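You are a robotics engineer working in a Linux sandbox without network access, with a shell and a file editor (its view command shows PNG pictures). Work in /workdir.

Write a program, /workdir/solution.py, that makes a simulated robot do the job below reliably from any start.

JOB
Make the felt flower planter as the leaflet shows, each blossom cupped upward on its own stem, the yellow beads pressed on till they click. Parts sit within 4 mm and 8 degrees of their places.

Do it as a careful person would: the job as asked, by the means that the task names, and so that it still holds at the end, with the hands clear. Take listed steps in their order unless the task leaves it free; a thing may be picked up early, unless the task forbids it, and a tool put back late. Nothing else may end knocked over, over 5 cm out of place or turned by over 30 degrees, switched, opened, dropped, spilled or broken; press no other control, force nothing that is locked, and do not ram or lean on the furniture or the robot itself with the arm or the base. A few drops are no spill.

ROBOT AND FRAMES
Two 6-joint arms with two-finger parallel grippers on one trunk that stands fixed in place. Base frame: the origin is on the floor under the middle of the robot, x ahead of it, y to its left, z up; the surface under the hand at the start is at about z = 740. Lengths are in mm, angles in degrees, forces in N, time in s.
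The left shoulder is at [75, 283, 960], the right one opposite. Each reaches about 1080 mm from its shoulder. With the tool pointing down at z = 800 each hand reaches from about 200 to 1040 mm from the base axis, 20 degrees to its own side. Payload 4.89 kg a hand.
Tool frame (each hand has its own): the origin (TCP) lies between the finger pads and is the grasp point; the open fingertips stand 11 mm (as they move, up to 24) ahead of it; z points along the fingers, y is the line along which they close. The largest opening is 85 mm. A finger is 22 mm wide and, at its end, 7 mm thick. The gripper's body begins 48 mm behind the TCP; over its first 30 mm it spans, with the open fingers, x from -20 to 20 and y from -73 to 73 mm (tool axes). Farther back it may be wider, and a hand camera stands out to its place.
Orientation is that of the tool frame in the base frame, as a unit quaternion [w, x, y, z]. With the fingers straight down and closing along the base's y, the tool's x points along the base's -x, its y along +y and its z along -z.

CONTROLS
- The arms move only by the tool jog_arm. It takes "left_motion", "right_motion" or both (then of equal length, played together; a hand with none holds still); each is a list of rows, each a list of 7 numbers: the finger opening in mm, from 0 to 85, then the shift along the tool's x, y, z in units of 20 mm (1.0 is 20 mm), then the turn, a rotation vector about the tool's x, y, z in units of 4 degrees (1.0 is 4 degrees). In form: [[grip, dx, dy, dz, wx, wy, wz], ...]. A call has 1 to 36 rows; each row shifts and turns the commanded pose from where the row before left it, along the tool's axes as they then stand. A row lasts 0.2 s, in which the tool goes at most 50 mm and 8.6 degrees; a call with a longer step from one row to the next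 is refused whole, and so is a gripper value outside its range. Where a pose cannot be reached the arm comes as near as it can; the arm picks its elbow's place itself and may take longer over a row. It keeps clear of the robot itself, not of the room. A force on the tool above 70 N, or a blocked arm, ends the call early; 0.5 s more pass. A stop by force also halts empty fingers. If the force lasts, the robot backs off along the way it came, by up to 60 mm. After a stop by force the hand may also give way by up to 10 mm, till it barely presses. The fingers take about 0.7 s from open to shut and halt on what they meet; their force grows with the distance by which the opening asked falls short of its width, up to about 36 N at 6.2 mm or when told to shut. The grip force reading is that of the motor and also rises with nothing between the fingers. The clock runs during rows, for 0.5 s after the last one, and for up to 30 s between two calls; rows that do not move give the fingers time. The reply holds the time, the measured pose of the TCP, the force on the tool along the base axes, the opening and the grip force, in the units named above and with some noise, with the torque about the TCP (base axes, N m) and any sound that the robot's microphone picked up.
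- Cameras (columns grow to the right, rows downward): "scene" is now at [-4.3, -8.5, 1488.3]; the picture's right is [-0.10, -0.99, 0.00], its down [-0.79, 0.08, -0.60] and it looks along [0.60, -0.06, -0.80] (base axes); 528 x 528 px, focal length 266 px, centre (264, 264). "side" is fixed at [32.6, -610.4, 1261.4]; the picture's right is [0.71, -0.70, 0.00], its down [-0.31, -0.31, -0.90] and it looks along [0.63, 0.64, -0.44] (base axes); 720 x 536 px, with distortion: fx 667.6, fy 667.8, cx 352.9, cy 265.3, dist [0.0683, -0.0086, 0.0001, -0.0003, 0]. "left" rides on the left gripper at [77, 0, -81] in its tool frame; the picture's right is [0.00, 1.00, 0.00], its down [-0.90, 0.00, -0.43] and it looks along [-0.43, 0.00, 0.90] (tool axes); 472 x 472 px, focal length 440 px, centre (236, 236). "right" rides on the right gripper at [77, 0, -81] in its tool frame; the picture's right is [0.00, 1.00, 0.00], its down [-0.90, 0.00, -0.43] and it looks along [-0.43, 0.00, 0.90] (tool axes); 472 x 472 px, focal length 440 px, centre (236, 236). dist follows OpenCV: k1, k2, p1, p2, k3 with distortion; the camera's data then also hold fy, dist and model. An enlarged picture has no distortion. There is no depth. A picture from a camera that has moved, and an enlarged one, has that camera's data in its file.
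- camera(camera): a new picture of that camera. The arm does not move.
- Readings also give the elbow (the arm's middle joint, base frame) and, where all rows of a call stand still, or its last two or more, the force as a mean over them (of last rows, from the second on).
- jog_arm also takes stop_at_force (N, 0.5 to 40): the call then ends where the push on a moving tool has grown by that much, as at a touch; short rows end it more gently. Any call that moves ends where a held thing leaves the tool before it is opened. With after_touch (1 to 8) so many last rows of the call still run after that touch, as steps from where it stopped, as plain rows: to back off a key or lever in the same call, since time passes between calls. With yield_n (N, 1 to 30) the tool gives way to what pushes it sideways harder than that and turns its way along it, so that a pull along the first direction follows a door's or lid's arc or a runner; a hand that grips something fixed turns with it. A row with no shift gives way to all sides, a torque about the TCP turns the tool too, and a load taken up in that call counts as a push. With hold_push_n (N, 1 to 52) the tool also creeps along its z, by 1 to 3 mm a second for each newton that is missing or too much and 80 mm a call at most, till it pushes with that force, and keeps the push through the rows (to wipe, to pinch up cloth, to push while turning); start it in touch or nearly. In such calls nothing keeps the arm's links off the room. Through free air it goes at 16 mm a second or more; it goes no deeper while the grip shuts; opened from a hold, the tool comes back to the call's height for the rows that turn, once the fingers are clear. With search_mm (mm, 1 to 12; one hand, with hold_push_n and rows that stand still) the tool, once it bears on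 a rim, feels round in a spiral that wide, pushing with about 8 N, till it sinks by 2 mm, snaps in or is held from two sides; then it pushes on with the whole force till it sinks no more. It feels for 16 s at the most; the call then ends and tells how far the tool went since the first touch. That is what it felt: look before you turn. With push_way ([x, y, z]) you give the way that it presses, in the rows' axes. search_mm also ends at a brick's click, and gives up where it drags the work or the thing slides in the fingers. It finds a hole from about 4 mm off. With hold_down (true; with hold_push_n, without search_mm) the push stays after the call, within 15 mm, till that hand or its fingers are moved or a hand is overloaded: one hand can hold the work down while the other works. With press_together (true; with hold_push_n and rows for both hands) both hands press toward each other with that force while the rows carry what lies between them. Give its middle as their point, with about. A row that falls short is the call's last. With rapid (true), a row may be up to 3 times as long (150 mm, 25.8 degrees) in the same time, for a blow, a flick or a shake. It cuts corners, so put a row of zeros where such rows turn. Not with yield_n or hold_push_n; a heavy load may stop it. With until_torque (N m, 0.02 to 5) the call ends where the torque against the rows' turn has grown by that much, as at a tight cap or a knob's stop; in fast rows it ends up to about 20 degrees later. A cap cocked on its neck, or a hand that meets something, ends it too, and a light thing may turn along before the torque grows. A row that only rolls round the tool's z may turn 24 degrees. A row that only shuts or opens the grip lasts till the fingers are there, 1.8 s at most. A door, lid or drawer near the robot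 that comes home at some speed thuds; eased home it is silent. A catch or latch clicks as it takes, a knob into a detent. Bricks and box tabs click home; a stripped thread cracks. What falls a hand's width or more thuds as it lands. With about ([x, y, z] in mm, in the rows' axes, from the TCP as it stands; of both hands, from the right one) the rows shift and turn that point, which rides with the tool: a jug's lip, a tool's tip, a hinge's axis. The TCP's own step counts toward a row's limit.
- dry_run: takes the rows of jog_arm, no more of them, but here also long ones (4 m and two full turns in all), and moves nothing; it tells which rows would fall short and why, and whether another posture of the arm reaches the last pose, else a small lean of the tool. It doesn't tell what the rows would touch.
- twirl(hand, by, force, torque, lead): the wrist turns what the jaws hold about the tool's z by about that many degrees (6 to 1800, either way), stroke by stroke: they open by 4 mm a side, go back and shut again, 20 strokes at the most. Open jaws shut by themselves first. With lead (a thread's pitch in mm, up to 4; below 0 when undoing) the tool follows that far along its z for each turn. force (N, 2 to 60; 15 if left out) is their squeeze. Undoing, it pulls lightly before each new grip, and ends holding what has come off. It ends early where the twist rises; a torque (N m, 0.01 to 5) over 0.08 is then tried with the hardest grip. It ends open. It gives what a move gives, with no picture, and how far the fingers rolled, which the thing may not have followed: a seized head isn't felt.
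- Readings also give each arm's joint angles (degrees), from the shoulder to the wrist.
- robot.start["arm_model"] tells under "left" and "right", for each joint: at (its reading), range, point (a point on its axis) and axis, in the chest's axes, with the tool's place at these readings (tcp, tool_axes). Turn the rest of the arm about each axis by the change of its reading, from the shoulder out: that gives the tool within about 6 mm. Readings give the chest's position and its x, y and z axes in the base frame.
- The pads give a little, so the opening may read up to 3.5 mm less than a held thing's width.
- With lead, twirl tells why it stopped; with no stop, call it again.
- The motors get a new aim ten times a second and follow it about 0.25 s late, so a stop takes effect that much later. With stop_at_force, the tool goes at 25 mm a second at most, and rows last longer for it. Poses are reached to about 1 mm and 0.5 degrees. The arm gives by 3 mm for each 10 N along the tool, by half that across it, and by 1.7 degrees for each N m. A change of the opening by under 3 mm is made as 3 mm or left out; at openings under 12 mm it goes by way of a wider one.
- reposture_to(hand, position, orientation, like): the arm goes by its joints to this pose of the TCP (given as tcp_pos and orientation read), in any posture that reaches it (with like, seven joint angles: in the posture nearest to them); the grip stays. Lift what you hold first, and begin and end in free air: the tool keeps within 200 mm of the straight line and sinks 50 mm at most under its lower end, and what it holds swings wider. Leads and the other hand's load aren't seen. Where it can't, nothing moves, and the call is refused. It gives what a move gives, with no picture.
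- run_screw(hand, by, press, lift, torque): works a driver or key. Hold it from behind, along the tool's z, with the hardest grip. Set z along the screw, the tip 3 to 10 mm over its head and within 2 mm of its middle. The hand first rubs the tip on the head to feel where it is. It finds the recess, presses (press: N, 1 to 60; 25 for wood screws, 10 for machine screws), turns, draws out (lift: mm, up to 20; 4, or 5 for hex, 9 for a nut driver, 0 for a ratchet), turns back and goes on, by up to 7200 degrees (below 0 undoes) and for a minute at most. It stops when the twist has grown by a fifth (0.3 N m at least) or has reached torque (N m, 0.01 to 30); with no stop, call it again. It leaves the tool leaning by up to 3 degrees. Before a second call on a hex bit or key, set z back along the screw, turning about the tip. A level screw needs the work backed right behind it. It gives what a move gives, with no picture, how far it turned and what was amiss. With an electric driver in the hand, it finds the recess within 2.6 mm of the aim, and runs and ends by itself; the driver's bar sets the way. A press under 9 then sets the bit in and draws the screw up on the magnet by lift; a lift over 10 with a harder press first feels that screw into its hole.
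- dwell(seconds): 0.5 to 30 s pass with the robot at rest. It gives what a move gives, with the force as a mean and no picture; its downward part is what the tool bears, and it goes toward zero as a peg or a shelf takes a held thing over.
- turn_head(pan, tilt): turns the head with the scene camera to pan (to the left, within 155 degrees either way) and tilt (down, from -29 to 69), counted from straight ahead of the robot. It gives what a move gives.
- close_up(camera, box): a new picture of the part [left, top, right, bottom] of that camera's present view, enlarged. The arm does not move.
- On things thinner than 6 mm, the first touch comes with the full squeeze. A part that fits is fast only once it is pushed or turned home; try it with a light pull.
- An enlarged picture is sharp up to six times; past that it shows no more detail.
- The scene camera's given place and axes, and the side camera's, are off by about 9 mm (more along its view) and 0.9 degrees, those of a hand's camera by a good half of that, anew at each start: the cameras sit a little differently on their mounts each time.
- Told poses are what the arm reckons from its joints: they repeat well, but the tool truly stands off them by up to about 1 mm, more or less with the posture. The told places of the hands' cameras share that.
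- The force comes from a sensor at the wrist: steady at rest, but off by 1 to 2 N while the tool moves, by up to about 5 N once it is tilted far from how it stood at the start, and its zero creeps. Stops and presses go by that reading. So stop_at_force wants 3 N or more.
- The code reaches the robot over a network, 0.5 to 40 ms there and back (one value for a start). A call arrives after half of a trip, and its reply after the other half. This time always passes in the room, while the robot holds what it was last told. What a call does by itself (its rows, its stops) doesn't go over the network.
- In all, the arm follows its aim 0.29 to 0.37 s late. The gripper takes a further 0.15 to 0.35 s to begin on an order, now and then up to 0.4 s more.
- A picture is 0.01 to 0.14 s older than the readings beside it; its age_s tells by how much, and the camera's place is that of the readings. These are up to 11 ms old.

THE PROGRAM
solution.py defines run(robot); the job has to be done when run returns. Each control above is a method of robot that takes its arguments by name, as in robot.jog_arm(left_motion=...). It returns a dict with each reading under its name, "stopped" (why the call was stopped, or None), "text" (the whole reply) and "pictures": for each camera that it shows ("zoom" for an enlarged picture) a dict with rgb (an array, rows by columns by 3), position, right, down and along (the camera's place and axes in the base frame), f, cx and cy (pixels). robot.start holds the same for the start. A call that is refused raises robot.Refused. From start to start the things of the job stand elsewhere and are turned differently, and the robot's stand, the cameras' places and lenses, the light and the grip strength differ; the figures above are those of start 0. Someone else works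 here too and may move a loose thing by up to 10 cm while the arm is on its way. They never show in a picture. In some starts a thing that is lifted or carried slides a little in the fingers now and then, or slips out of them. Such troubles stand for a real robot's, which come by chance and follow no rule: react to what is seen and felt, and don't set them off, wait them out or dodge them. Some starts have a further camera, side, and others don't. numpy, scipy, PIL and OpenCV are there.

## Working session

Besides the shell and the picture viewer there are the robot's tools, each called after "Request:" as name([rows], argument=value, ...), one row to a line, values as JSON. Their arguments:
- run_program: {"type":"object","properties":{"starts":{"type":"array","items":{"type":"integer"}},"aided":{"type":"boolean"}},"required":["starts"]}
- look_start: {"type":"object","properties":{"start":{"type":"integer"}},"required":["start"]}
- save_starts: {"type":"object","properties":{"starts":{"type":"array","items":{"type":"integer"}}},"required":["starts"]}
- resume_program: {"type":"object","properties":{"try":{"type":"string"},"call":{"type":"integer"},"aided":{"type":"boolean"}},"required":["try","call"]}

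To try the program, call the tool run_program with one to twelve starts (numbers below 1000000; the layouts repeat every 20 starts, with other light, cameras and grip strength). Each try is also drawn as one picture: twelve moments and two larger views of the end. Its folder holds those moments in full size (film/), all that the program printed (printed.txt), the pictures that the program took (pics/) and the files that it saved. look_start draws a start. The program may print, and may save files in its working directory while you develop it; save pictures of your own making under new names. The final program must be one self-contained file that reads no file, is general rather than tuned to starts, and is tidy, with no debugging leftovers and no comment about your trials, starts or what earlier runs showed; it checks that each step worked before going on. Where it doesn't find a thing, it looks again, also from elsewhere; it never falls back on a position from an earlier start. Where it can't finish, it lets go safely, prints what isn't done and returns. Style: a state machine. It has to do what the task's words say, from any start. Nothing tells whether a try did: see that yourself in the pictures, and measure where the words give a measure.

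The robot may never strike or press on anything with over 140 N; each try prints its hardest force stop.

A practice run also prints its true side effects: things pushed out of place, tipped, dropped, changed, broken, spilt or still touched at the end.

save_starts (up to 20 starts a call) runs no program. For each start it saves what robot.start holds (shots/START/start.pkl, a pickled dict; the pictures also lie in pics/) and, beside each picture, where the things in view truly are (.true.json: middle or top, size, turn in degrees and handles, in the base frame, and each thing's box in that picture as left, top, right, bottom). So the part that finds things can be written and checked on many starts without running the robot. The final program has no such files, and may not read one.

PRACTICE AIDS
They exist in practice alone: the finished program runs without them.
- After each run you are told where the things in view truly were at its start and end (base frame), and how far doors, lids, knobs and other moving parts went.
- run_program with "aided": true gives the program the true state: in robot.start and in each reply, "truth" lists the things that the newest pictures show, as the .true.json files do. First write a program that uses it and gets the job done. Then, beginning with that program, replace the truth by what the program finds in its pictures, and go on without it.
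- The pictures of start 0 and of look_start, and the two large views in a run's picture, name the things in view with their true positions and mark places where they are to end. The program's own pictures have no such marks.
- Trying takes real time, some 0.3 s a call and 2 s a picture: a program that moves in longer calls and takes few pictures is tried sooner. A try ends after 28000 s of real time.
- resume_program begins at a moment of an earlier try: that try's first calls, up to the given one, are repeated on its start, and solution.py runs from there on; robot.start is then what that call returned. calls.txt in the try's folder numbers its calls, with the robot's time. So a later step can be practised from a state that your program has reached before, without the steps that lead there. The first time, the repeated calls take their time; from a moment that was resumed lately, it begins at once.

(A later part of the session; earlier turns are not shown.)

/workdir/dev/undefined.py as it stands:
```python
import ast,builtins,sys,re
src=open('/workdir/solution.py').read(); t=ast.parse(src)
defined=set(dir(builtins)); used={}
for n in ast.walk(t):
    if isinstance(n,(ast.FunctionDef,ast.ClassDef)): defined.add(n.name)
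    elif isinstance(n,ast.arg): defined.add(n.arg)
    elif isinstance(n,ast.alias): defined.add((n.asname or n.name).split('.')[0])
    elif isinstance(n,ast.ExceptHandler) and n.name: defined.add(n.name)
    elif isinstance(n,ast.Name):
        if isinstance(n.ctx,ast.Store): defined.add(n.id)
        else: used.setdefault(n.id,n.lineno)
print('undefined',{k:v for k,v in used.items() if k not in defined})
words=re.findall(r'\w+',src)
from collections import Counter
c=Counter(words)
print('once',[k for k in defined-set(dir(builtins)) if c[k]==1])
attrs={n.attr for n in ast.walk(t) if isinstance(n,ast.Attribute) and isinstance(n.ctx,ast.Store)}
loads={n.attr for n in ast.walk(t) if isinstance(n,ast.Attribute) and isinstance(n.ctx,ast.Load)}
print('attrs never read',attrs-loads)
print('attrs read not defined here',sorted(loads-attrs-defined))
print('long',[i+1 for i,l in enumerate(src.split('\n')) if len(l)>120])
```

```bash
cd /workdir; grep -n "large pink" runs/031_start45/log.txt | head; awk '/LOCATE large pink/{c++} c>=1' runs/031_start45/log.txt | head -52 | cut -c1-170
```

```text
295:  323.1 LOCATE large pink blossom of flower 2 cpu 23
296:  323.1    plan large pink blossom of flower 2: left home True width 54.6 cost 3.6 pick yaw 36 tilt 0 put yaw 36 tilt 0 lean 0->0 foot 188.0 end -164.0
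299:  327.3 PICK large pink blossom of flower 2 cpu 23
303:  333.6 AIM large pink blossom of flower 2 cpu 23
307:  336.9 INSERT large pink blossom of flower 2 cpu 23
313:  345.9 VERIFY large pink blossom of flower 2 cpu 23
315:  345.9 LOCATE large pink blossom of flower 2 cpu 23
316:  345.9    plan large pink blossom of flower 2: right home True width 54.6 cost 4.0 pick yaw -1 tilt 1 put yaw 0 tilt 0 lean 1->0 foot 188.0 end -164.0
320:  353.6 PICK large pink blossom of flower 2 cpu 24
324:  359.9 AIM large pink blossom of flower 2 cpu 24
  323.1 LOCATE large pink blossom of flower 2 cpu 23
  323.1    plan large pink blossom of flower 2: left home True width 54.6 cost 3.6 pick yaw 36 tilt 0 put yaw 36 tilt 0 lean 0->0 foot 188.0 end -164.0
  327.3       l 16  [605.22 144.23 835.56] yaw 36.3 tilt 0.2 open 67.2 gf 0.1 F [0.2, -0.2, 0.2] 
  327.3    fit 088_locate share 0.95 n 451 d [ 2.41 -0.37  0.2 ] rot [-0.03 -0.32 -0.09] at [608.04 142.84 765.34]
  327.3 PICK large pink blossom of flower 2 cpu 23
  330.4       l 12 {'stop_at_force': 4.0} [607.62 143.63 780.26] yaw 36.3 tilt 0.2 open 67.2 gf 0.0 F [0.6, 0.1, 0.2] 
  332.4       l 1  [607.42 144.13 780.46] yaw 36.3 tilt 0.1 open 54.4 gf 19.0 F [0.3, 0.3, 0.2] 
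  333.6       l 3  [607.42 144.23 806.16] yaw 36.3 tilt 0.1 open 54.4 gf 19.1 F [0.6, -0.1, -0.3] 
  333.6 AIM large pink blossom of flower 2 cpu 23
  336.9       l 13  [594.17 -96.86 955.56] yaw 36.3 tilt 0.2 open 54.4 gf 18.4 F [0.4, 0.1, 0.0] 
  336.9    fit 089_aim share 0.93 n 412 d [-0.1  -0.21 -0.09] rot [ 1.72 -0.05 -0.01] at [595.23 -98.56 940.39]
  336.9    fit 090_aim share 0.94 n 124 d [ 0.05 -0.1   0.03] rot [-0.01  0.28  0.  ] at [ 572.91 -115.08  881.91]
  336.9 INSERT large pink blossom of flower 2 cpu 23
  338.1       l 2  [ 572.95 -114.04  955.76] yaw 36.4 tilt 2.0 open 54.4 gf 19.1 F [0.9, 0.4, 0.0] 
  340.1       l 7 {'stop_at_force': 4.0} [ 572.85 -113.74  930.36] yaw 36.4 tilt 1.9 open 54.4 gf 18.8 F [0.4, -0.2, 0.2] 
  343.4       l 12 {'stop_at_force': 4.0} [ 573.55 -114.34  911.06] yaw 36.4 tilt 2.0 open 54.1 gf 18.1 F [0.5, 0.0, 1.0] ["stopped in row 12 (left hand): the force on th
  344.7       l 1  [ 572.55 -114.14  911.26] yaw 36.4 tilt 2.0 open 62.1 gf 0.0 F [0.4, 0.1, 0.2] 
  345.9       l 3  [ 572.75 -113.94  965.86] yaw 36.4 tilt 1.7 open 62.1 gf 0.0 F [0.6, -0.2, -0.5] 
  345.9 VERIFY large pink blossom of flower 2 cpu 23
  345.9    fit 091_verify share 0.95 n 445 d [3.37 1.16 0.35] rot [-0.47  0.96 -1.46] at [ 575.74 -113.8   894.29]
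  345.9 LOCATE large pink blossom of flower 2 cpu 23
  345.9    plan large pink blossom of flower 2: right home True width 54.6 cost 4.0 pick yaw -1 tilt 1 put yaw 0 tilt 0 lean 1->0 foot 188.0 end -164.0
  350.4       l 18  [418.23 540.12 996.46] yaw -0.1 tilt 0.4 open 62.1 gf 0.1 F [0.1, -0.1, 0.2] 
  353.6       r 13  [ 575.4 -114.5  964.1] yaw -1.0 tilt 1.1 open 67.2 gf 0.1 F [-0.3, -0.1, 0.2] 
  353.6    fit 093_locate share 0.94 n 452 d [-0.34  0.05 -0.23] rot [-0.08  0.26  0.06] at [ 575.41 -113.75  894.06]
  353.6 PICK large pink blossom of flower 2 cpu 24
  356.7       r 12 {'stop_at_force': 4.0} [ 575.5 -116.1  911. ] yaw -1.0 tilt 1.0 open 67.2 gf 0.1 F [-0.5, -0.3, 0.5] 
  358.7       r 1  [ 575.6 -116.1  911.2] yaw -1.0 tilt 1.0 open 54.4 gf 19.3 F [-0.7, -0.4, 0.7] 
  359.9       r 3  [ 576.  -116.   937.2] yaw -1.0 tilt 1.0 open 54.4 gf 19.4 F [-0.7, -0.3, -0.5] 
  359.9 AIM large pink blossom of flower 2 cpu 24
  361.0       r 2  [ 600.7 -117.2  957.5] yaw 0.5 tilt 0.2 open 54.4 gf 18.6 F [-0.6, -0.2, 0.0] 
  361.0    fit 094_aim share 0.92 n 422 d [-0.36 -0.23  0.11] rot [ 0.74 -0.27 -0.36] at [ 601.03 -115.73  940.46]
  361.0    fit 095_aim share 0.90 n 129 d [ 0.04 -0.07  0.02] rot [-0.01  1.33 -0.  ] at [ 575.05 -115.05  881.86]
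  361.0 INSERT large pink blossom of flower 2 cpu 24
  362.2       r 2  [ 575.4 -117.5  957.4] yaw -0.1 tilt 0.9 open 54.4 gf 19.5 F [-0.3, -0.7, 0.5] 
  364.2       r 7 {'stop_at_force': 4.0} [ 575.4 -116.6  931.5] yaw 0.0 tilt 0.7 open 54.4 gf 19.2 F [-0.3, -0.2, 0.0] 
  367.0       r 11 {'stop_at_force': 4.0} [ 575.1 -116.3  911. ] yaw 0.0 tilt 0.8 open 54.4 gf 18.8 F [-0.4, -0.1, 2.5] 
  368.4       r 4  [ 572.2 -116.7  910.8] yaw 0.0 tilt 0.7 open 54.4 gf 19.2 F [0.2, -0.2, 3.0] 
  369.6       r 1  [ 572.4 -116.9  909.6] yaw 0.0 tilt 0.7 open 61.2 gf 0.1 F [0.0, -0.2, 0.0] 
  370.8       r 3  [ 571.6 -116.8  964.7] yaw -0.1 tilt 0.7 open 61.2 gf 0.0 F [0.0, -0.5, 0.2] 
  370.8 VERIFY large pink blossom of flower 2 cpu 24
  370.8    fit 096_verify share 0.94 n 452 d [-0.01 -0.31  0.15] rot [-0.06 -0.03 -0.11] at [ 572.27 -115.31  894.09]
  370.8 CHOOSE large pink blossom of flower 2 cpu 24
  370.8 LOCATE large white blossom of flower 4 cpu 24
  370.8    plan large white blossom of flower 4: right home True width 54.6 cost 4.2 pick yaw 36 tilt 0 put yaw 36 tilt 0 lean 0->0 foot 188.0 end -164.0
  374.0       r 11  [604.7  56.9 835.7] yaw 36.3 tilt 0.2 open 66.5 gf 0.1 F [0.2, -0.2, 0.1] 
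  374.0    fit 098_locate share 0.95 n 451 d [ 1.61 -0.42  0.08] rot [ 0.03 -0.09 -0.02] at [607.8   54.79 765.22]
  374.0 PICK large white blossom of flower 4 cpu 24
  377.2       r 12 {'stop_at_force': 4.0} [606.8  56.1 780.7] yaw 36.3 tilt 0.2 open 66.5 gf 0.1 F [-0.4, -0.5, -0.1] 
  378.4       r 1  [606.7  56.  780.8] yaw 36.4 tilt 0.1 open 54.4 gf 19.0 F [-0.3, -0.6, 0.1] 
  379.6       r 3  [606.3  56.1 807.1] yaw 36.4 tilt 0.1 open 54.4 gf 19.0 F [-0.2, 0.0, -0.1] 
  379.6 AIM large white blossom of flower 4 cpu 24
```

```bash
cd /workdir; grep -c . runs/031_start49/log.txt; grep "SET_DOWN\|PUSH\|RECOVER\|FEEL\|SEARCH\|!!!" runs/031_start49/log.txt | cut -c1-150; awk '/LOCATE small pink/{c++} c>=1' runs/031_start44/log.txt | head -26 | cut -c1-170
```

```text
597
   46.4 SEARCH bead of flower 1 cpu 4
  178.4 SET_DOWN bead of flower 3 cpu 11
  187.4 SEARCH bead of flower 3 cpu 11
  205.2 SET_DOWN bead of flower 2 cpu 14
  213.7 SEARCH bead of flower 2 cpu 14
  229.9 SET_DOWN bead of flower 4 cpu 16
  238.0 SEARCH bead of flower 4 cpu 16
  261.6 SET_DOWN bead of flower 4 cpu 20
  269.0 SEARCH bead of flower 4 cpu 20
  378.6 LOCATE small pink blossom of flower 3 cpu 19
  378.6    plan small pink blossom of flower 3: right home True width 36.6 cost 4.1 pick yaw 72 tilt 0 put yaw 72 tilt 0 lean 0->0 foot 188.0 end -251.0
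  384.5       r 24  [ 640.3 -250.4  841. ] yaw 71.9 tilt 0.3 open 48.4 gf 0.1 F [0.1, -0.5, 0.0] 
  384.5    fit 095_locate share 0.93 n 313 d [-0.11 -0.74 -0.05] rot [ 0.11  0.02 -0.02] at [ 640.3  -250.33  764.38]
  384.5 PICK small pink blossom of flower 3 cpu 20
  387.9       r 13 {'stop_at_force': 4.0} [ 640.6 -250.3  786.2] yaw 71.9 tilt 0.3 open 48.4 gf 0.1 F [0.2, 0.2, 0.5] 
  389.4       r 1  [ 640.7 -250.4  786.1] yaw 71.9 tilt 0.3 open 36.4 gf 30.1 F [0.3, 0.0, 0.6] 
  390.6       r 3  [ 640.6 -250.5  809.9] yaw 71.9 tilt 0.3 open 36.4 gf 29.9 F [0.0, 0.1, -0.2] 
  390.6 AIM small pink blossom of flower 3 cpu 20
  394.0       r 13  [630.6 -64.3 930.4] yaw 71.9 tilt 0.3 open 36.4 gf 30.5 F [-0.1, 0.3, 0.1] 
  394.0    fit 096_aim share 0.86 n 299 d [-0.12 -0.24  0.58] rot [-0.62  0.01 -0.05] at [629.71 -63.96 908.16]
  394.0    fit 097_aim share 0.80 n 44 d [0.02 0.   0.  ] rot [-0.21  0.31  0.  ] at [623.52 -84.28 861.71]
  394.0 INSERT small pink blossom of flower 3 cpu 20
  395.2       r 2  [624.1 -85.1 930. ] yaw 71.9 tilt 0.6 open 36.4 gf 30.1 F [0.1, 0.4, 0.0] 
  397.5       r 8 {'stop_at_force': 4.0} [624.1 -85.1 901.9] yaw 71.9 tilt 0.6 open 36.4 gf 30.0 F [0.0, 0.2, 0.2] 
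  399.8       r 8 {'stop_at_force': 4.0} [624.3 -85.2 885.6] yaw 71.9 tilt 0.6 open 36.4 gf 30.1 F [0.0, -0.3, 0.1] 
  401.0       r 1  [624.2 -85.2 885.6] yaw 71.9 tilt 0.6 open 43.7 gf 0.1 F [-0.1, -0.2, 0.1] 
  402.3       r 3  [624.2 -85.4 940.6] yaw 71.9 tilt 0.6 open 43.7 gf 0.1 F [0.3, 0.1, -0.2] 
  402.3 VERIFY small pink blossom of flower 3 cpu 20
  402.3    fit 098_verify share 0.94 n 314 d [ 0.39 -0.81  0.44] rot [-0.52  0.17 -5.54] at [623.38 -85.39 861.67]
  402.3 CHOOSE small pink blossom of flower 3 cpu 20
  402.3 LOCATE small purple blossom of flower 2 cpu 20
  402.3    plan small purple blossom of flower 2: right home True width 36.6 cost 3.4 pick yaw 72 tilt 0 put yaw 72 tilt 0 lean 0->0 foot 188.0 end -251.0
  405.4       r 10  [ 566.4 -250.9  840.5] yaw 72.4 tilt 0.2 open 48.4 gf 0.1 F [0.1, 0.3, 0.1] 
  405.4    fit 100_locate share 0.94 n 312 d [-0.34 -0.45 -0.06] rot [-0.05 -0.04  0.05] at [ 565.07 -250.24  764.37]
  405.4 PICK small purple blossom of flower 2 cpu 20
```

```bash
cd /workdir; awk '$1>=165 && $1<=280' runs/031_start49/log.txt | grep -v "^ *[0-9.]* *[rl] [0-9]" | cut -c1-170; sed -n 1,22p runs/031_start49/log.txt | grep "examine\|->" ; grep "examine\|->" runs/031_start49/log.txt | head -8
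```

```text
  165.4 VERIFY leaf of flower 4 cpu 8
  165.4    fit 044_verify share 0.98 n 123 d [-0.07 -0.05  0.56] rot [0.26 0.1  0.11] at [ 631.58 -105.47  816.59]
  165.4 CHOOSE leaf of flower 4 cpu 8
  165.4 LOCATE bead of flower 3 cpu 8
  165.4    plan bead of flower 3: right home False width 15.0 cost 9.7 pick yaw -0 tilt 14 put yaw -0 tilt 14 lean 0->0 foot 197.0 end -239.0
  172.1    fit 046_locate share 0.78 n 174 d [ 0.85  0.37 -0.03] rot [0. 0. 0.] at [ 832.59 -142.21  745.78]
  172.1 PICK bead of flower 3 cpu 11
  178.4 SET_DOWN bead of flower 3 cpu 11
  182.8 LOWER bead of flower 3 cpu 11
  187.4 CHOOSE bead of flower 3 cpu 11
  187.4 SEARCH bead of flower 3 cpu 11
  189.3    examine bead of flower 3 [520.3  -79.45 738.53] area 148
  192.4    -> True [518.58 -79.26 745.74] axis [0. 0. 1.]
  192.4 CHOOSE bead of flower 3 cpu 11
  192.4 LOCATE bead of flower 2 cpu 11
  192.4    plan bead of flower 2: right home False width 15.0 cost 9.9 pick yaw -0 tilt 28 put yaw -0 tilt 28 lean 0->0 foot 197.0 end -239.0
  199.3    fit 053_locate share 0.77 n 171 d [ 0.73  0.29 -0.01] rot [0. 0. 0.] at [834.9   16.15 745.81]
  199.3 PICK bead of flower 2 cpu 14
  205.2 SET_DOWN bead of flower 2 cpu 14
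  209.3 LOWER bead of flower 2 cpu 14
  213.7 CHOOSE bead of flower 2 cpu 14
  213.7 SEARCH bead of flower 2 cpu 14
  215.6    examine bead of flower 2 [520.     0.65 738.53] area 152
  218.7    -> True [518.5    0.29 745.79] axis [0. 0. 1.]
  218.7 CHOOSE bead of flower 2 cpu 14
  218.7 LOCATE bead of flower 4 cpu 14
  218.7    plan bead of flower 4: right home False width 15.0 cost 15.8 pick yaw 7 tilt 0 put yaw 90 tilt 0 lean 90->90 foot 188.0 end -239.0
  223.6    fit 060_locate share 0.95 n 191 d [0.18 0.2  0.  ] rot [ 0.03 -0.06 -0.17] at [ 525.14 -150.07  746.03]
  223.6 PICK bead of flower 4 cpu 16
  229.9 SET_DOWN bead of flower 4 cpu 16
  233.0 LOWER bead of flower 4 cpu 16
  238.0 CHOOSE bead of flower 4 cpu 16
  238.0 SEARCH bead of flower 4 cpu 16
  241.5    examine bead of flower 4 [ 519.68 -159.35  738.53] area 176
  251.1    -> True [ 518.31 -159.85  746.02] axis [-0.01  1.    0.  ]
  251.1 CHOOSE bead of flower 4 cpu 17
  251.1 LOCATE bead of flower 4 cpu 18
  251.1    plan bead of flower 4: right home False width 15.0 cost 13.8 pick yaw -90 tilt 0 put yaw -90 tilt 68 lean 90->22 foot 188.0 end -239.0
  255.1    fit 068_locate share 0.88 n 163 d [-0.03  0.31  0.01] rot [ 0.04 -0.06 -0.24] at [ 518.27 -159.55  746.04]
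  255.1 PICK bead of flower 4 cpu 20
  261.6 SET_DOWN bead of flower 4 cpu 20
  264.3 LOWER bead of flower 4 cpu 20
  269.0 CHOOSE bead of flower 4 cpu 20
  269.0 SEARCH bead of flower 4 cpu 20
  273.9    examine bead of flower 4 [ 518.96 -167.21  738.53] area 148
  277.0    -> True [ 517.24 -167.53  745.76] axis [0. 0. 1.]
  277.0 CHOOSE bead of flower 4 cpu 20
  277.0 LOCATE short stem of flower 1 cpu 20
  277.0    plan short stem of flower 1: left home True width 16.0 cost 4.1 pick yaw 45 tilt 0 put yaw 45 tilt 0 lean 0->0 foot 188.0 end -239.0
   53.5    examine bead of flower 1 [ 822.3  -284.95  747.53] area 162
   56.6    -> True [ 817.54 -282.97  754.74] axis [0. 0. 1.]
   56.6    examine bead of flower 3 [ 838.12 -140.71  738.53] area 159
   58.4    -> True [ 831.74 -142.58  745.8 ] axis [0. 0. 1.]
   61.6    examine bead of flower 2 [839.74  15.16 738.53] area 168
   64.7    -> True [834.17  15.86 745.82] axis [0. 0. 1.]
   70.6    examine bead of flower 4 [ 527.28 -148.63  738.53] area 190
   77.7    -> True [ 524.95 -150.26  746.03] axis [ 0.99  0.12 -0.  ]
```

View /workdir/runs/031_start49/film.png

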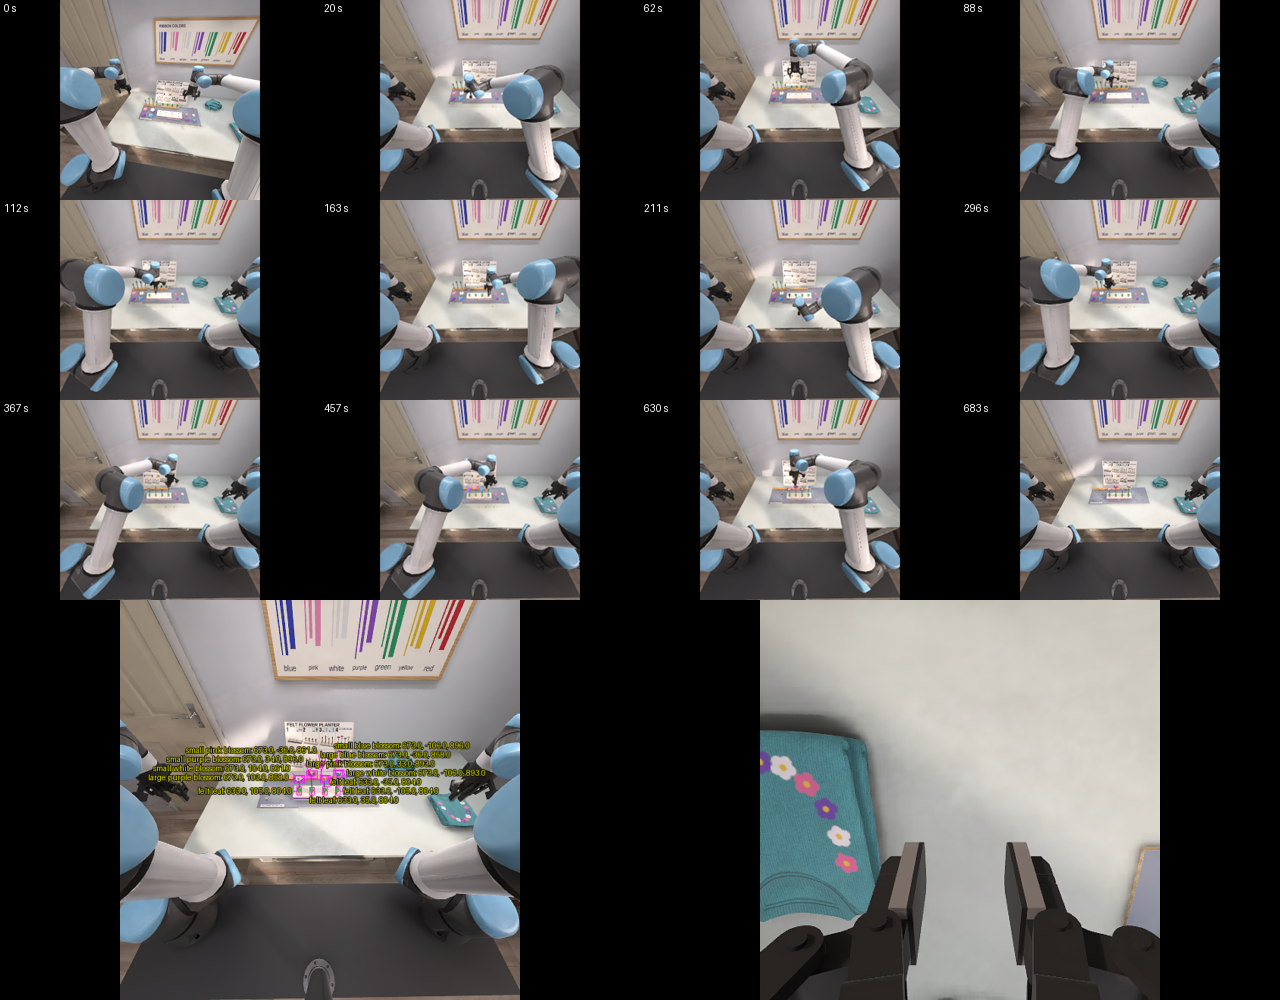

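```bash
cd /workdir; awk 'length > 120 {print FILENAME": "FNR}' src/*.py; python3 dev/undefined.py | grep -v "attrs read"; cat dev/build.sh
```

```text
undefined {'STOP': 2244}
once ['insert', '__post_init__', '__str__', 'find_kit', 'check', 'os', 'finish', 'choose', 'verify']
attrs never read set()
long [2199, 2200, 2203, 2217, 2224, 2225, 2231, 2241, 2242, 2243, 2281, 2288]
#!/bin/bash
# build.sh [tail.py ...] : joins the sources into solution.py, with optional development tails
cd /workdir; cat src/*.py "$@" > solution.py; python3 -m py_compile solution.py && wc -l solution.py
```

Request:
run_program(starts=[50,51,52,53,54,55,56])

```text
start 50: the program ran to its end; ended at 632 s after 403 calls; force stops 0; side effects: none; picture: runs/032_start50/film.png
truly, at the start (base frame, mm): short stem middle [740.0, 210.0, 802.0], turned -90.0 degrees; felt leaf middle [740.0, -10.0, 786.0], turned -90.0 degrees; large purple blossom middle [570.0, 191.0, 764.0], turned -90.0 degrees; small white blossom middle [640.0, -379.0, 764.0], turned -90.0 degrees; long stem middle [740.0, 162.0, 819.0], turned -90.0 degrees; felt leaf middle [740.0, -70.0, 786.0], turned -90.0 degrees; large pink blossom middle [658.0, 191.0, 764.0], turned -90.0 degrees; small purple blossom middle [565.0, -301.0, 764.0], turned -90.0 degrees; short stem middle [740.0, 66.0, 802.0], turned -90.0 degrees; felt leaf middle [740.0, -130.0, 786.0], turned -90.0 degrees; large blue blossom middle [570.0, 103.0, 764.0], turned -90.0 degrees; small pink blossom middle [640.0, -301.0, 764.0], turned -90.0 degrees; long stem middle [740.0, 114.0, 819.0], turned -90.0 degrees; felt leaf middle [740.0, -190.0, 786.0], turned -90.0 degrees; large white blossom middle [658.0, 103.0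, 764.0], turned -90.0 degrees; small blue blossom middle [565.0, -379.0, 764.0], turned -90.0 degrees
truly, at the end (base frame, mm): short stem middle [623.0, 5.0, 816.0], turned -90.0 degrees; felt leaf middle [583.0, 5.0, 804.0], turned -90.0 degrees; large purple blossom middle [623.0, 4.0, 858.0], turned -90.0 degrees; small white blossom middle [623.0, 4.0, 861.0], turned -90.0 degrees; long stem middle [623.0, -65.0, 833.0], turned -90.0 degrees; felt leaf middle [583.0, -65.0, 804.0], turned -90.0 degrees; large pink blossom middle [623.0, -67.0, 893.0], turned -90.0 degrees; small purple blossom middle [623.0, -66.0, 896.0], turned -93.0 degrees; short stem middle [623.0, -135.0, 816.0], turned -90.0 degrees; felt leaf middle [583.0, -135.0, 804.0], turned -90.0 degrees; large blue blossom middle [622.0, -137.0, 858.0], turned -90.0 degrees; small pink blossom middle [623.0, -136.0, 861.0], turned -89.0 degrees; long stem middle [623.0, -205.0, 833.0], turned -91.0 degrees; felt leaf middle [583.0, -205.0, 804.0], turned -90.0 degrees; large white blossom middle [623.0, -207.0, 893.0], turned -91.0 degrees; small blue blossom middle [623.0, -206.0, 896.0], turned -90.0 degrees
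The planter is finished.

start 51: the program ran to its end; ended at 744 s after 463 calls; force stops 0; side effects: none; picture: runs/032_start51/film.png
truly, at the start (base frame, mm): short stem middle [790.0, 160.0, 802.0], turned -90.0 degrees; felt leaf middle [790.0, -60.0, 786.0], turned -90.0 degrees; large purple blossom middle [620.0, 141.0, 764.0], turned -90.0 degrees; small white blossom middle [690.0, -429.0, 764.0], turned -90.0 degrees; long stem middle [790.0, 112.0, 819.0], turned -90.0 degrees; felt leaf middle [790.0, -120.0, 786.0], turned -90.0 degrees; large pink blossom middle [708.0, 141.0, 764.0], turned -90.0 degrees; small purple blossom middle [615.0, -351.0, 764.0], turned -90.0 degrees; short stem middle [790.0, 16.0, 802.0], turned -90.0 degrees; felt leaf middle [790.0, -180.0, 786.0], turned -90.0 degrees; large blue blossom middle [620.0, 53.0, 764.0], turned -90.0 degrees; small pink blossom middle [690.0, -351.0, 764.0], turned -90.0 degrees; long stem middle [790.0, 64.0, 819.0], turned -90.0 degrees; felt leaf middle [790.0, -240.0, 786.0], turned -90.0 degrees; large white blossom middle [708.0, 53.0, 764.0], turned -90.0 degrees; small blue blossom middle [615.0, -429.0, 764.0], turned -90.0 degrees
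truly, at the end (base frame, mm): short stem middle [673.0, -45.0, 816.0], turned -93.0 degrees; felt leaf middle [633.0, -45.0, 804.0], turned -90.0 degrees; large purple blossom middle [673.0, -47.0, 858.0], turned -87.0 degrees; small white blossom middle [673.0, -46.0, 861.0], turned -90.0 degrees; long stem middle [673.0, -115.0, 833.0], turned -90.0 degrees; felt leaf middle [633.0, -115.0, 804.0], turned -90.0 degrees; large pink blossom middle [673.0, -117.0, 893.0], turned -90.0 degrees; small purple blossom middle [673.0, -116.0, 896.0], turned -90.0 degrees; short stem middle [673.0, -185.0, 816.0], turned -90.0 degrees; felt leaf middle [633.0, -185.0, 804.0], turned -90.0 degrees; large blue blossom middle [673.0, -187.0, 858.0], turned -90.0 degrees; small pink blossom middle [673.0, -186.0, 861.0], turned -90.0 degrees; long stem middle [673.0, -255.0, 833.0], turned -90.0 degrees; felt leaf middle [633.0, -255.0, 804.0], turned -91.0 degrees; large white blossom middle [672.0, -257.0, 893.0], turned -90.0 degrees; small blue blossom middle [673.0, -256.0, 896.0], turned -90.0 degrees
bead of flower 2: the fingers closed to 10.0 mm
The planter is finished.

start 52: the program ran to its end; ended at 621 s after 397 calls; force stops 0; side effects: none; picture: runs/032_start52/film.png
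truly, at the start (base frame, mm): short stem middle [790.0, 260.0, 802.0], turned -90.0 degrees; felt leaf middle [790.0, 40.0, 786.0], turned -90.0 degrees; large purple blossom middle [620.0, 241.0, 764.0], turned -90.0 degrees; small white blossom middle [690.0, -329.0, 764.0], turned -90.0 degrees; long stem middle [790.0, 212.0, 819.0], turned -90.0 degrees; felt leaf middle [790.0, -20.0, 786.0], turned -90.0 degrees; large pink blossom middle [708.0, 241.0, 764.0], turned -90.0 degrees; small purple blossom middle [615.0, -251.0, 764.0], turned -90.0 degrees; short stem middle [790.0, 116.0, 802.0], turned -90.0 degrees; felt leaf middle [790.0, -80.0, 786.0], turned -90.0 degrees; large blue blossom middle [620.0, 153.0, 764.0], turned -90.0 degrees; small pink blossom middle [690.0, -251.0, 764.0], turned -90.0 degrees; long stem middle [790.0, 164.0, 819.0], turned -90.0 degrees; felt leaf middle [790.0, -140.0, 786.0], turned -90.0 degrees; large white blossom middle [708.0, 153.0, 764.0], turned -90.0 degrees; small blue blossom middle [615.0, -329.0, 764.0], turned -90.0 degrees
truly, at the end (base frame, mm): short stem middle [673.0, 55.0, 816.0], turned -90.0 degrees; felt leaf middle [633.0, 55.0, 804.0], turned -90.0 degrees; large purple blossom middle [673.0, 54.0, 858.0], turned -90.0 degrees; small white blossom middle [673.0, 54.0, 861.0], turned -90.0 degrees; long stem middle [673.0, -15.0, 833.0], turned -90.0 degrees; felt leaf middle [633.0, -15.0, 804.0], turned -89.0 degrees; large pink blossom middle [673.0, -17.0, 893.0], turned -90.0 degrees; small purple blossom middle [673.0, -16.0, 896.0], turned -91.0 degrees; short stem middle [673.0, -85.0, 816.0], turned -90.0 degrees; felt leaf middle [633.0, -85.0, 804.0], turned -90.0 degrees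; large blue blossom middle [674.0, -87.0, 858.0], turned -90.0 degrees; small pink blossom middle [673.0, -86.0, 861.0], turned -90.0 degrees; long stem middle [673.0, -155.0, 833.0], turned -90.0 degrees; felt leaf middle [633.0, -155.0, 804.0], turned -90.0 degrees; large white blossom middle [673.0, -156.0, 893.0], turned -90.0 degrees; small blue blossom middle [673.0, -156.0, 896.0], turned -90.0 degrees
The planter is finished.

start 53: the program ran to its end; ended at 592 s after 388 calls; force stops 0; side effects: none; picture: runs/032_start53/film.png
truly, at the start (base frame, mm): short stem middle [740.0, 210.0, 802.0], turned -90.0 degrees; felt leaf middle [740.0, -10.0, 786.0], turned -90.0 degrees; large purple blossom middle [570.0, 191.0, 764.0], turned -90.0 degrees; small white blossom middle [640.0, -379.0, 764.0], turned -90.0 degrees; long stem middle [740.0, 162.0, 819.0], turned -90.0 degrees; felt leaf middle [740.0, -70.0, 786.0], turned -90.0 degrees; large pink blossom middle [658.0, 191.0, 764.0], turned -90.0 degrees; small purple blossom middle [565.0, -301.0, 764.0], turned -90.0 degrees; short stem middle [740.0, 66.0, 802.0], turned -90.0 degrees; felt leaf middle [740.0, -130.0, 786.0], turned -90.0 degrees; large blue blossom middle [570.0, 103.0, 764.0], turned -90.0 degrees; small pink blossom middle [640.0, -301.0, 764.0], turned -90.0 degrees; long stem middle [740.0, 114.0, 819.0], turned -90.0 degrees; felt leaf middle [740.0, -190.0, 786.0], turned -90.0 degrees; large white blossom middle [658.0, 103.0, 764.0], turned -90.0 degrees; small blue blossom middle [565.0, -379.0, 764.0], turned -90.0 degrees
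truly, at the end (base frame, mm): short stem middle [623.0, 5.0, 816.0], turned -90.0 degrees; felt leaf middle [583.0, 5.0, 804.0], turned -89.0 degrees; large purple blossom middle [623.0, 3.0, 858.0], turned -90.0 degrees; small white blossom middle [623.0, 4.0, 861.0], turned -90.0 degrees; long stem middle [623.0, -65.0, 833.0], turned -90.0 degrees; felt leaf middle [583.0, -65.0, 804.0], turned -90.0 degrees; large pink blossom middle [623.0, -66.0, 893.0], turned -90.0 degrees; small purple blossom middle [623.0, -66.0, 896.0], turned -89.0 degrees; short stem middle [623.0, -135.0, 816.0], turned -90.0 degrees; felt leaf middle [583.0, -135.0, 804.0], turned -90.0 degrees; large blue blossom middle [623.0, -137.0, 858.0], turned -90.0 degrees; small pink blossom middle [623.0, -137.0, 861.0], turned -90.0 degrees; long stem middle [623.0, -205.0, 833.0], turned -90.0 degrees; felt leaf middle [583.0, -205.0, 804.0], turned -90.0 degrees; large white blossom middle [623.0, -207.0, 893.0], turned -90.0 degrees; small blue blossom middle [624.0, -206.0, 896.0], turned -89.0 degrees
The planter is finished.

start 54: the program ran to its end; ended at 597 s after 398 calls; force stops 0; side effects: none; picture: runs/032_start54/film.png
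truly, at the start (base frame, mm): short stem middle [790.0, 360.0, 802.0], turned -90.0 degrees; felt leaf middle [790.0, 140.0, 786.0], turned -90.0 degrees; large purple blossom middle [620.0, 341.0, 764.0], turned -90.0 degrees; small white blossom middle [690.0, -229.0, 764.0], turned -90.0 degrees; long stem middle [790.0, 312.0, 819.0], turned -90.0 degrees; felt leaf middle [790.0, 80.0, 786.0], turned -90.0 degrees; large pink blossom middle [708.0, 341.0, 764.0], turned -90.0 degrees; small purple blossom middle [615.0, -151.0, 764.0], turned -90.0 degrees; short stem middle [790.0, 216.0, 802.0], turned -90.0 degrees; felt leaf middle [790.0, 20.0, 786.0], turned -90.0 degrees; large blue blossom middle [620.0, 253.0, 764.0], turned -90.0 degrees; small pink blossom middle [690.0, -151.0, 764.0], turned -90.0 degrees; long stem middle [790.0, 264.0, 819.0], turned -90.0 degrees; felt leaf middle [790.0, -40.0, 786.0], turned -90.0 degrees; large white blossom middle [708.0, 253.0, 764.0], turned -90.0 degrees; small blue blossom middle [615.0, -229.0, 764.0], turned -90.0 degrees
truly, at the end (base frame, mm): short stem middle [673.0, 155.0, 816.0], turned -90.0 degrees; felt leaf middle [633.0, 155.0, 804.0], turned -90.0 degrees; large purple blossom middle [673.0, 153.0, 858.0], turned -90.0 degrees; small white blossom middle [673.0, 154.0, 861.0], turned -90.0 degrees; long stem middle [673.0, 85.0, 833.0], turned -90.0 degrees; felt leaf middle [633.0, 85.0, 804.0], turned -90.0 degrees; large pink blossom middle [673.0, 83.0, 893.0], turned -90.0 degrees; small purple blossom middle [673.0, 83.0, 896.0], turned -91.0 degrees; short stem middle [673.0, 15.0, 816.0], turned -90.0 degrees; felt leaf middle [633.0, 15.0, 804.0], turned -90.0 degrees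; large blue blossom middle [673.0, 14.0, 858.0], turned -91.0 degrees; small pink blossom middle [673.0, 14.0, 861.0], turned -92.0 degrees; long stem middle [673.0, -55.0, 833.0], turned -90.0 degrees; felt leaf middle [633.0, -55.0, 804.0], turned -90.0 degrees; large white blossom middle [673.0, -57.0, 893.0], turned -90.0 degrees; small blue blossom middle [673.0, -56.0, 896.0], turned -89.0 degrees
small blue blossom of flower 4: it is 1 mm and 8 degrees off
The planter is finished.

start 55: the program ran to its end; ended at 598 s after 403 calls; force stops 0; side effects: none; picture: runs/032_start55/film.png
truly, at the start (base frame, mm): short stem middle [790.0, 310.0, 802.0], turned -90.0 degrees; felt leaf middle [790.0, 90.0, 786.0], turned -90.0 degrees; large purple blossom middle [620.0, 291.0, 764.0], turned -90.0 degrees; small white blossom middle [690.0, -279.0, 764.0], turned -90.0 degrees; long stem middle [790.0, 262.0, 819.0], turned -90.0 degrees; felt leaf middle [790.0, 30.0, 786.0], turned -90.0 degrees; large pink blossom middle [708.0, 292.0, 764.0], turned -90.0 degrees; small purple blossom middle [615.0, -201.0, 764.0], turned -90.0 degrees; short stem middle [790.0, 166.0, 802.0], turned -90.0 degrees; felt leaf middle [790.0, -30.0, 786.0], turned -90.0 degrees; large blue blossom middle [620.0, 203.0, 764.0], turned -90.0 degrees; small pink blossom middle [690.0, -201.0, 764.0], turned -90.0 degrees; long stem middle [790.0, 214.0, 819.0], turned -90.0 degrees; felt leaf middle [790.0, -90.0, 786.0], turned -90.0 degrees; large white blossom middle [708.0, 204.0, 764.0], turned -90.0 degrees; small blue blossom middle [615.0, -279.0, 764.0], turned -90.0 degrees
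truly, at the end (base frame, mm): short stem middle [673.0, 105.0, 816.0], turned -90.0 degrees; felt leaf middle [633.0, 105.0, 804.0], turned -90.0 degrees; large purple blossom middle [673.0, 103.0, 858.0], turned -90.0 degrees; small white blossom middle [673.0, 104.0, 861.0], turned -91.0 degrees; long stem middle [673.0, 35.0, 833.0], turned -90.0 degrees; felt leaf middle [633.0, 35.0, 804.0], turned -90.0 degrees; large pink blossom middle [673.0, 34.0, 893.0], turned -90.0 degrees; small purple blossom middle [673.0, 34.0, 896.0], turned -93.0 degrees; short stem middle [673.0, -35.0, 816.0], turned -90.0 degrees; felt leaf middle [633.0, -35.0, 804.0], turned -90.0 degrees; large blue blossom middle [673.0, -37.0, 858.0], turned -90.0 degrees; small pink blossom middle [673.0, -36.0, 861.0], turned -90.0 degrees; long stem middle [673.0, -104.0, 833.0], turned -90.0 degrees; felt leaf middle [633.0, -105.0, 804.0], turned -90.0 degrees; large white blossom middle [673.0, -106.0, 893.0], turned -90.0 degrees; small blue blossom middle [673.0, -105.0, 896.0], turned -90.0 degrees
The planter is finished.

start 56: the program ran to its end; ended at 632 s after 401 calls; force stops 0; side effects: none; picture: runs/032_start56/film.png
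truly, at the start (base frame, mm): short stem middle [690.0, 160.0, 802.0], turned -90.0 degrees; felt leaf middle [690.0, -60.0, 786.0], turned -90.0 degrees; large purple blossom middle [520.0, 141.0, 764.0], turned -90.0 degrees; small white blossom middle [590.0, -429.0, 764.0], turned -90.0 degrees; long stem middle [690.0, 112.0, 819.0], turned -90.0 degrees; felt leaf middle [690.0, -120.0, 786.0], turned -90.0 degrees; large pink blossom middle [608.0, 141.0, 764.0], turned -90.0 degrees; small purple blossom middle [515.0, -351.0, 764.0], turned -90.0 degrees; short stem middle [690.0, 16.0, 802.0], turned -90.0 degrees; felt leaf middle [690.0, -180.0, 786.0], turned -90.0 degrees; large blue blossom middle [520.0, 53.0, 764.0], turned -90.0 degrees; small pink blossom middle [590.0, -351.0, 764.0], turned -90.0 degrees; long stem middle [690.0, 64.0, 819.0], turned -90.0 degrees; felt leaf middle [690.0, -240.0, 786.0], turned -90.0 degrees; large white blossom middle [608.0, 53.0, 764.0], turned -90.0 degrees; small blue blossom middle [515.0, -429.0, 764.0], turned -90.0 degrees
truly, at the end (base frame, mm): short stem middle [573.0, -45.0, 816.0], turned -90.0 degrees; felt leaf middle [533.0, -45.0, 804.0], turned -90.0 degrees; large purple blossom middle [573.0, -47.0, 858.0], turned -90.0 degrees; small white blossom middle [573.0, -46.0, 861.0], turned -91.0 degrees; long stem middle [573.0, -115.0, 833.0], turned -90.0 degrees; felt leaf middle [533.0, -115.0, 804.0], turned -90.0 degrees; large pink blossom middle [573.0, -117.0, 893.0], turned -90.0 degrees; small purple blossom middle [573.0, -116.0, 896.0], turned -90.0 degrees; short stem middle [573.0, -185.0, 816.0], turned -90.0 degrees; felt leaf middle [533.0, -185.0, 804.0], turned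 -90.0 degrees; large blue blossom middle [573.0, -187.0, 858.0], turned -90.0 degrees; small pink blossom middle [573.0, -186.0, 861.0], turned -90.0 degrees; long stem middle [573.0, -255.0, 833.0], turned -90.0 degrees; felt leaf middle [533.0, -255.0, 804.0], turned -90.0 degrees; large white blossom middle [573.0, -257.0, 893.0], turned -90.0 degrees; small blue blossom middle [573.0, -256.0, 896.0], turned -90.0 degrees
The planter is finished.
```

```bash
cd /workdir; n=$(grep -n '!!!' runs/032_start51/log.txt | head -1 | cut -d: -f1); sed -n "$((n-14)),$((n+34))p" runs/032_start51/log.txt | cut -c1-170; grep -c snap runs/03[12]_start*/log.txt
```

```text
  653.3       r 5 {'hold_push_n': 16} [ 674.2 -185.   899.1] yaw -44.8 tilt 0.4 open 0.0 gf 24.8 F [-0.2, 0.1, 15.3] 
  655.0       r 5 {'hold_push_n': 24} [ 673.5 -185.1  897.9] yaw -44.9 tilt 0.5 open 0.0 gf 24.7 F [-0.1, 0.0, 23.4] ['heard: snap']
  656.7       r 5  [ 673.9 -184.7  911.3] yaw -44.9 tilt 0.1 open 0.0 gf 27.1 F [-0.3, -0.1, -0.3] 
  658.8       r 4  [ 672.8 -185.4  946.7] yaw -44.8 tilt 0.1 open 30.0 gf 0.1 F [0.1, -0.1, -0.1] 
  658.8 VERIFY bead of flower 3 cpu 48
  658.8    fit 150_verify share 0.94 n 174 d [-0.52 -0.19  1.09] rot [-0.33 -0.78  0.14] at [ 673.44 -185.44  869.07]
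  658.8 CHOOSE bead of flower 3 cpu 48
  658.8 LOCATE bead of flower 2 cpu 48
  658.8    plan bead of flower 2: right home True width 15.0 cost 3.4 pick yaw -47 tilt 0 put yaw -45 tilt 0 lean 0->0 foot 188.0 end -197.0
  663.1       r 12  [ 522.7 -351.3  826. ] yaw -47.3 tilt 0.2 open 26.6 gf 0.0 F [0.1, -0.1, 1.1] 
  663.1    fit 152_locate share 0.85 n 174 d [-0.16  0.26 -0.08] rot [0. 0. 0.] at [ 522.39 -350.86  749.93]
  663.1 PICK bead of flower 2 cpu 50
  666.3       r 12 {'stop_at_force': 4.0} [ 522.4 -350.8  770.7] yaw -47.3 tilt 0.2 open 26.6 gf 0.0 F [-0.2, 0.1, 1.0] 
  667.6       r 1  [ 522.4 -350.7  770.7] yaw -47.3 tilt 0.2 open 10.0 gf 0.1 F [-0.3, 0.3, 0.9] 
  667.6    !!! Trouble('the fingers closed to 10.0 mm')
  667.6 RECOVER bead of flower 2 cpu 50
  668.9       r 1  [ 522.4 -350.7  770.7] yaw -47.3 tilt 0.2 open 21.8 gf 0.0 F [-0.2, 0.2, 0.8] 
  670.5       r 4  [ 522.1 -350.7  820.9] yaw -47.3 tilt 0.1 open 21.8 gf 0.1 F [0.1, -0.1, 0.3] 
  670.5 CHOOSE bead of flower 2 cpu 50
  670.5 SEARCH bead of flower 2 cpu 50
  673.0       r 9  [ 478.  -345.3 1025.9] yaw 0.1 tilt 9.9 open 85.1 gf 0.1 F [-0.1, 0.4, 0.2] 
  673.0    examine bead of flower 2 [ 536.43 -254.5   742.73] area 132
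  676.2       r 12  [ 518.5 -237.7  928.8] yaw -75.0 tilt 0.2 open 85.1 gf 0.0 F [-0.3, -0.4, 0.5] 
  676.2    -> True [ 534.33 -257.63  750.  ] axis [0. 0. 1.]
  676.2 CHOOSE bead of flower 2 cpu 50
  676.2 LOCATE bead of flower 2 cpu 50
  676.2    plan bead of flower 2: right home True width 15.0 cost 3.8 pick yaw -15 tilt 0 put yaw -15 tilt 0 lean 0->0 foot 188.0 end -197.0
  680.2       r 9  [ 534.5 -257.4  825.6] yaw -15.1 tilt 0.2 open 27.4 gf 0.0 F [-0.1, 0.0, 0.6] 
  680.2    fit 159_locate share 0.82 n 174 d [-0.15  0.06 -0.04] rot [0. 0. 0.] at [ 534.17 -257.57  749.96]
  680.2 PICK bead of flower 2 cpu 51
  683.5       r 12 {'stop_at_force': 4.0} [ 534.2 -257.2  770.7] yaw -15.2 tilt 0.2 open 27.4 gf 0.0 F [0.1, -0.2, 0.6] 
  685.8       r 1  [ 534.2 -257.2  770.6] yaw -15.2 tilt 0.2 open 14.8 gf 19.1 F [-0.1, -0.3, 1.1] 
  686.9       r 2  [ 534.2 -257.1  790.8] yaw -15.2 tilt 0.2 open 14.8 gf 19.4 F [0.0, 0.2, -0.1] 
  686.9 AIM bead of flower 2 cpu 51
  690.7       r 15  [ 685.3 -118.9  951.2] yaw -14.7 tilt 0.2 open 14.8 gf 18.6 F [-0.1, 0.1, 0.9] 
  690.7    fit 160_aim share 0.79 n 161 d [-0.11 -0.48  0.01] rot [ 0.34 -1.81  0.  ] at [ 685.48 -119.48  930.6 ]
  690.7    fit 161_aim share 0.95 n 43 d [-0.01 -0.03  0.  ] rot [0.23 0.08 0.  ] at [ 673.84 -115.86  900.73]
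  690.7 INSERT bead of flower 2 cpu 52
  691.8       r 1  [ 674.8 -116.1  951.6] yaw -14.7 tilt 1.7 open 14.8 gf 18.7 F [0.2, 0.1, 0.8] 
  693.3       r 4 {'stop_at_force': 4.0} [ 674.7 -116.   938.8] yaw -14.7 tilt 1.8 open 14.8 gf 18.9 F [-0.3, 0.1, 0.8] 
  695.0       r 5 {'stop_at_force': 4.0} [ 674.7 -116.1  929.7] yaw -14.7 tilt 1.9 open 14.8 gf 19.0 F [0.2, 0.1, 0.7] 
  696.7       r 1  [ 674.7 -116.1  929.7] yaw -14.7 tilt 1.9 open 21.8 gf 0.0 F [0.1, 0.2, 0.6] 
  698.0       r 3  [ 674.4 -116.3  984.6] yaw -14.7 tilt 1.8 open 21.8 gf 0.0 F [0.1, 0.3, 0.1] 
  698.0 PRESS bead of flower 2 cpu 52
  698.0    fit 162_press share 0.95 n 175 d [-0.34  0.23  0.15] rot [-0.19 -0.38  0.  ] at [ 673.88 -116.13  905.62]
  699.4       r 1  [ 674.5 -116.3  984.7] yaw -14.7 tilt 1.8 open 0.0 gf 26.4 F [0.1, 0.2, 0.1] 
  700.5       r 2  [ 674.  -115.7  942.6] yaw -14.7 tilt 0.4 open 0.0 gf 26.7 F [0.2, 0.0, 0.6] 
  702.5       r 7 {'stop_at_force': 4.0} [ 674.3 -115.9  935. ] yaw -14.7 tilt 0.4 open 0.0 gf 25.2 F [0.0, -0.1, 2.0] ["stopped in row 7 (right hand): the force on the t
  704.2       r 5 {'hold_push_n': 16} [ 674.2 -116.   934.1] yaw -14.7 tilt 0.4 open 0.0 gf 25.0 F [0.1, -0.1, 16.9] 
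runs/031_start44/log.txt:4
runs/031_start45/log.txt:4
runs/031_start46/log.txt:4
runs/031_start47/log.txt:4
runs/031_start48/log.txt:4
runs/031_start49/log.txt:4
runs/032_start50/log.txt:4
runs/032_start51/log.txt:4
runs/032_start52/log.txt:4
runs/032_start53/log.txt:4
runs/032_start54/log.txt:4
runs/032_start55/log.txt:4
runs/032_start56/log.txt:4
```

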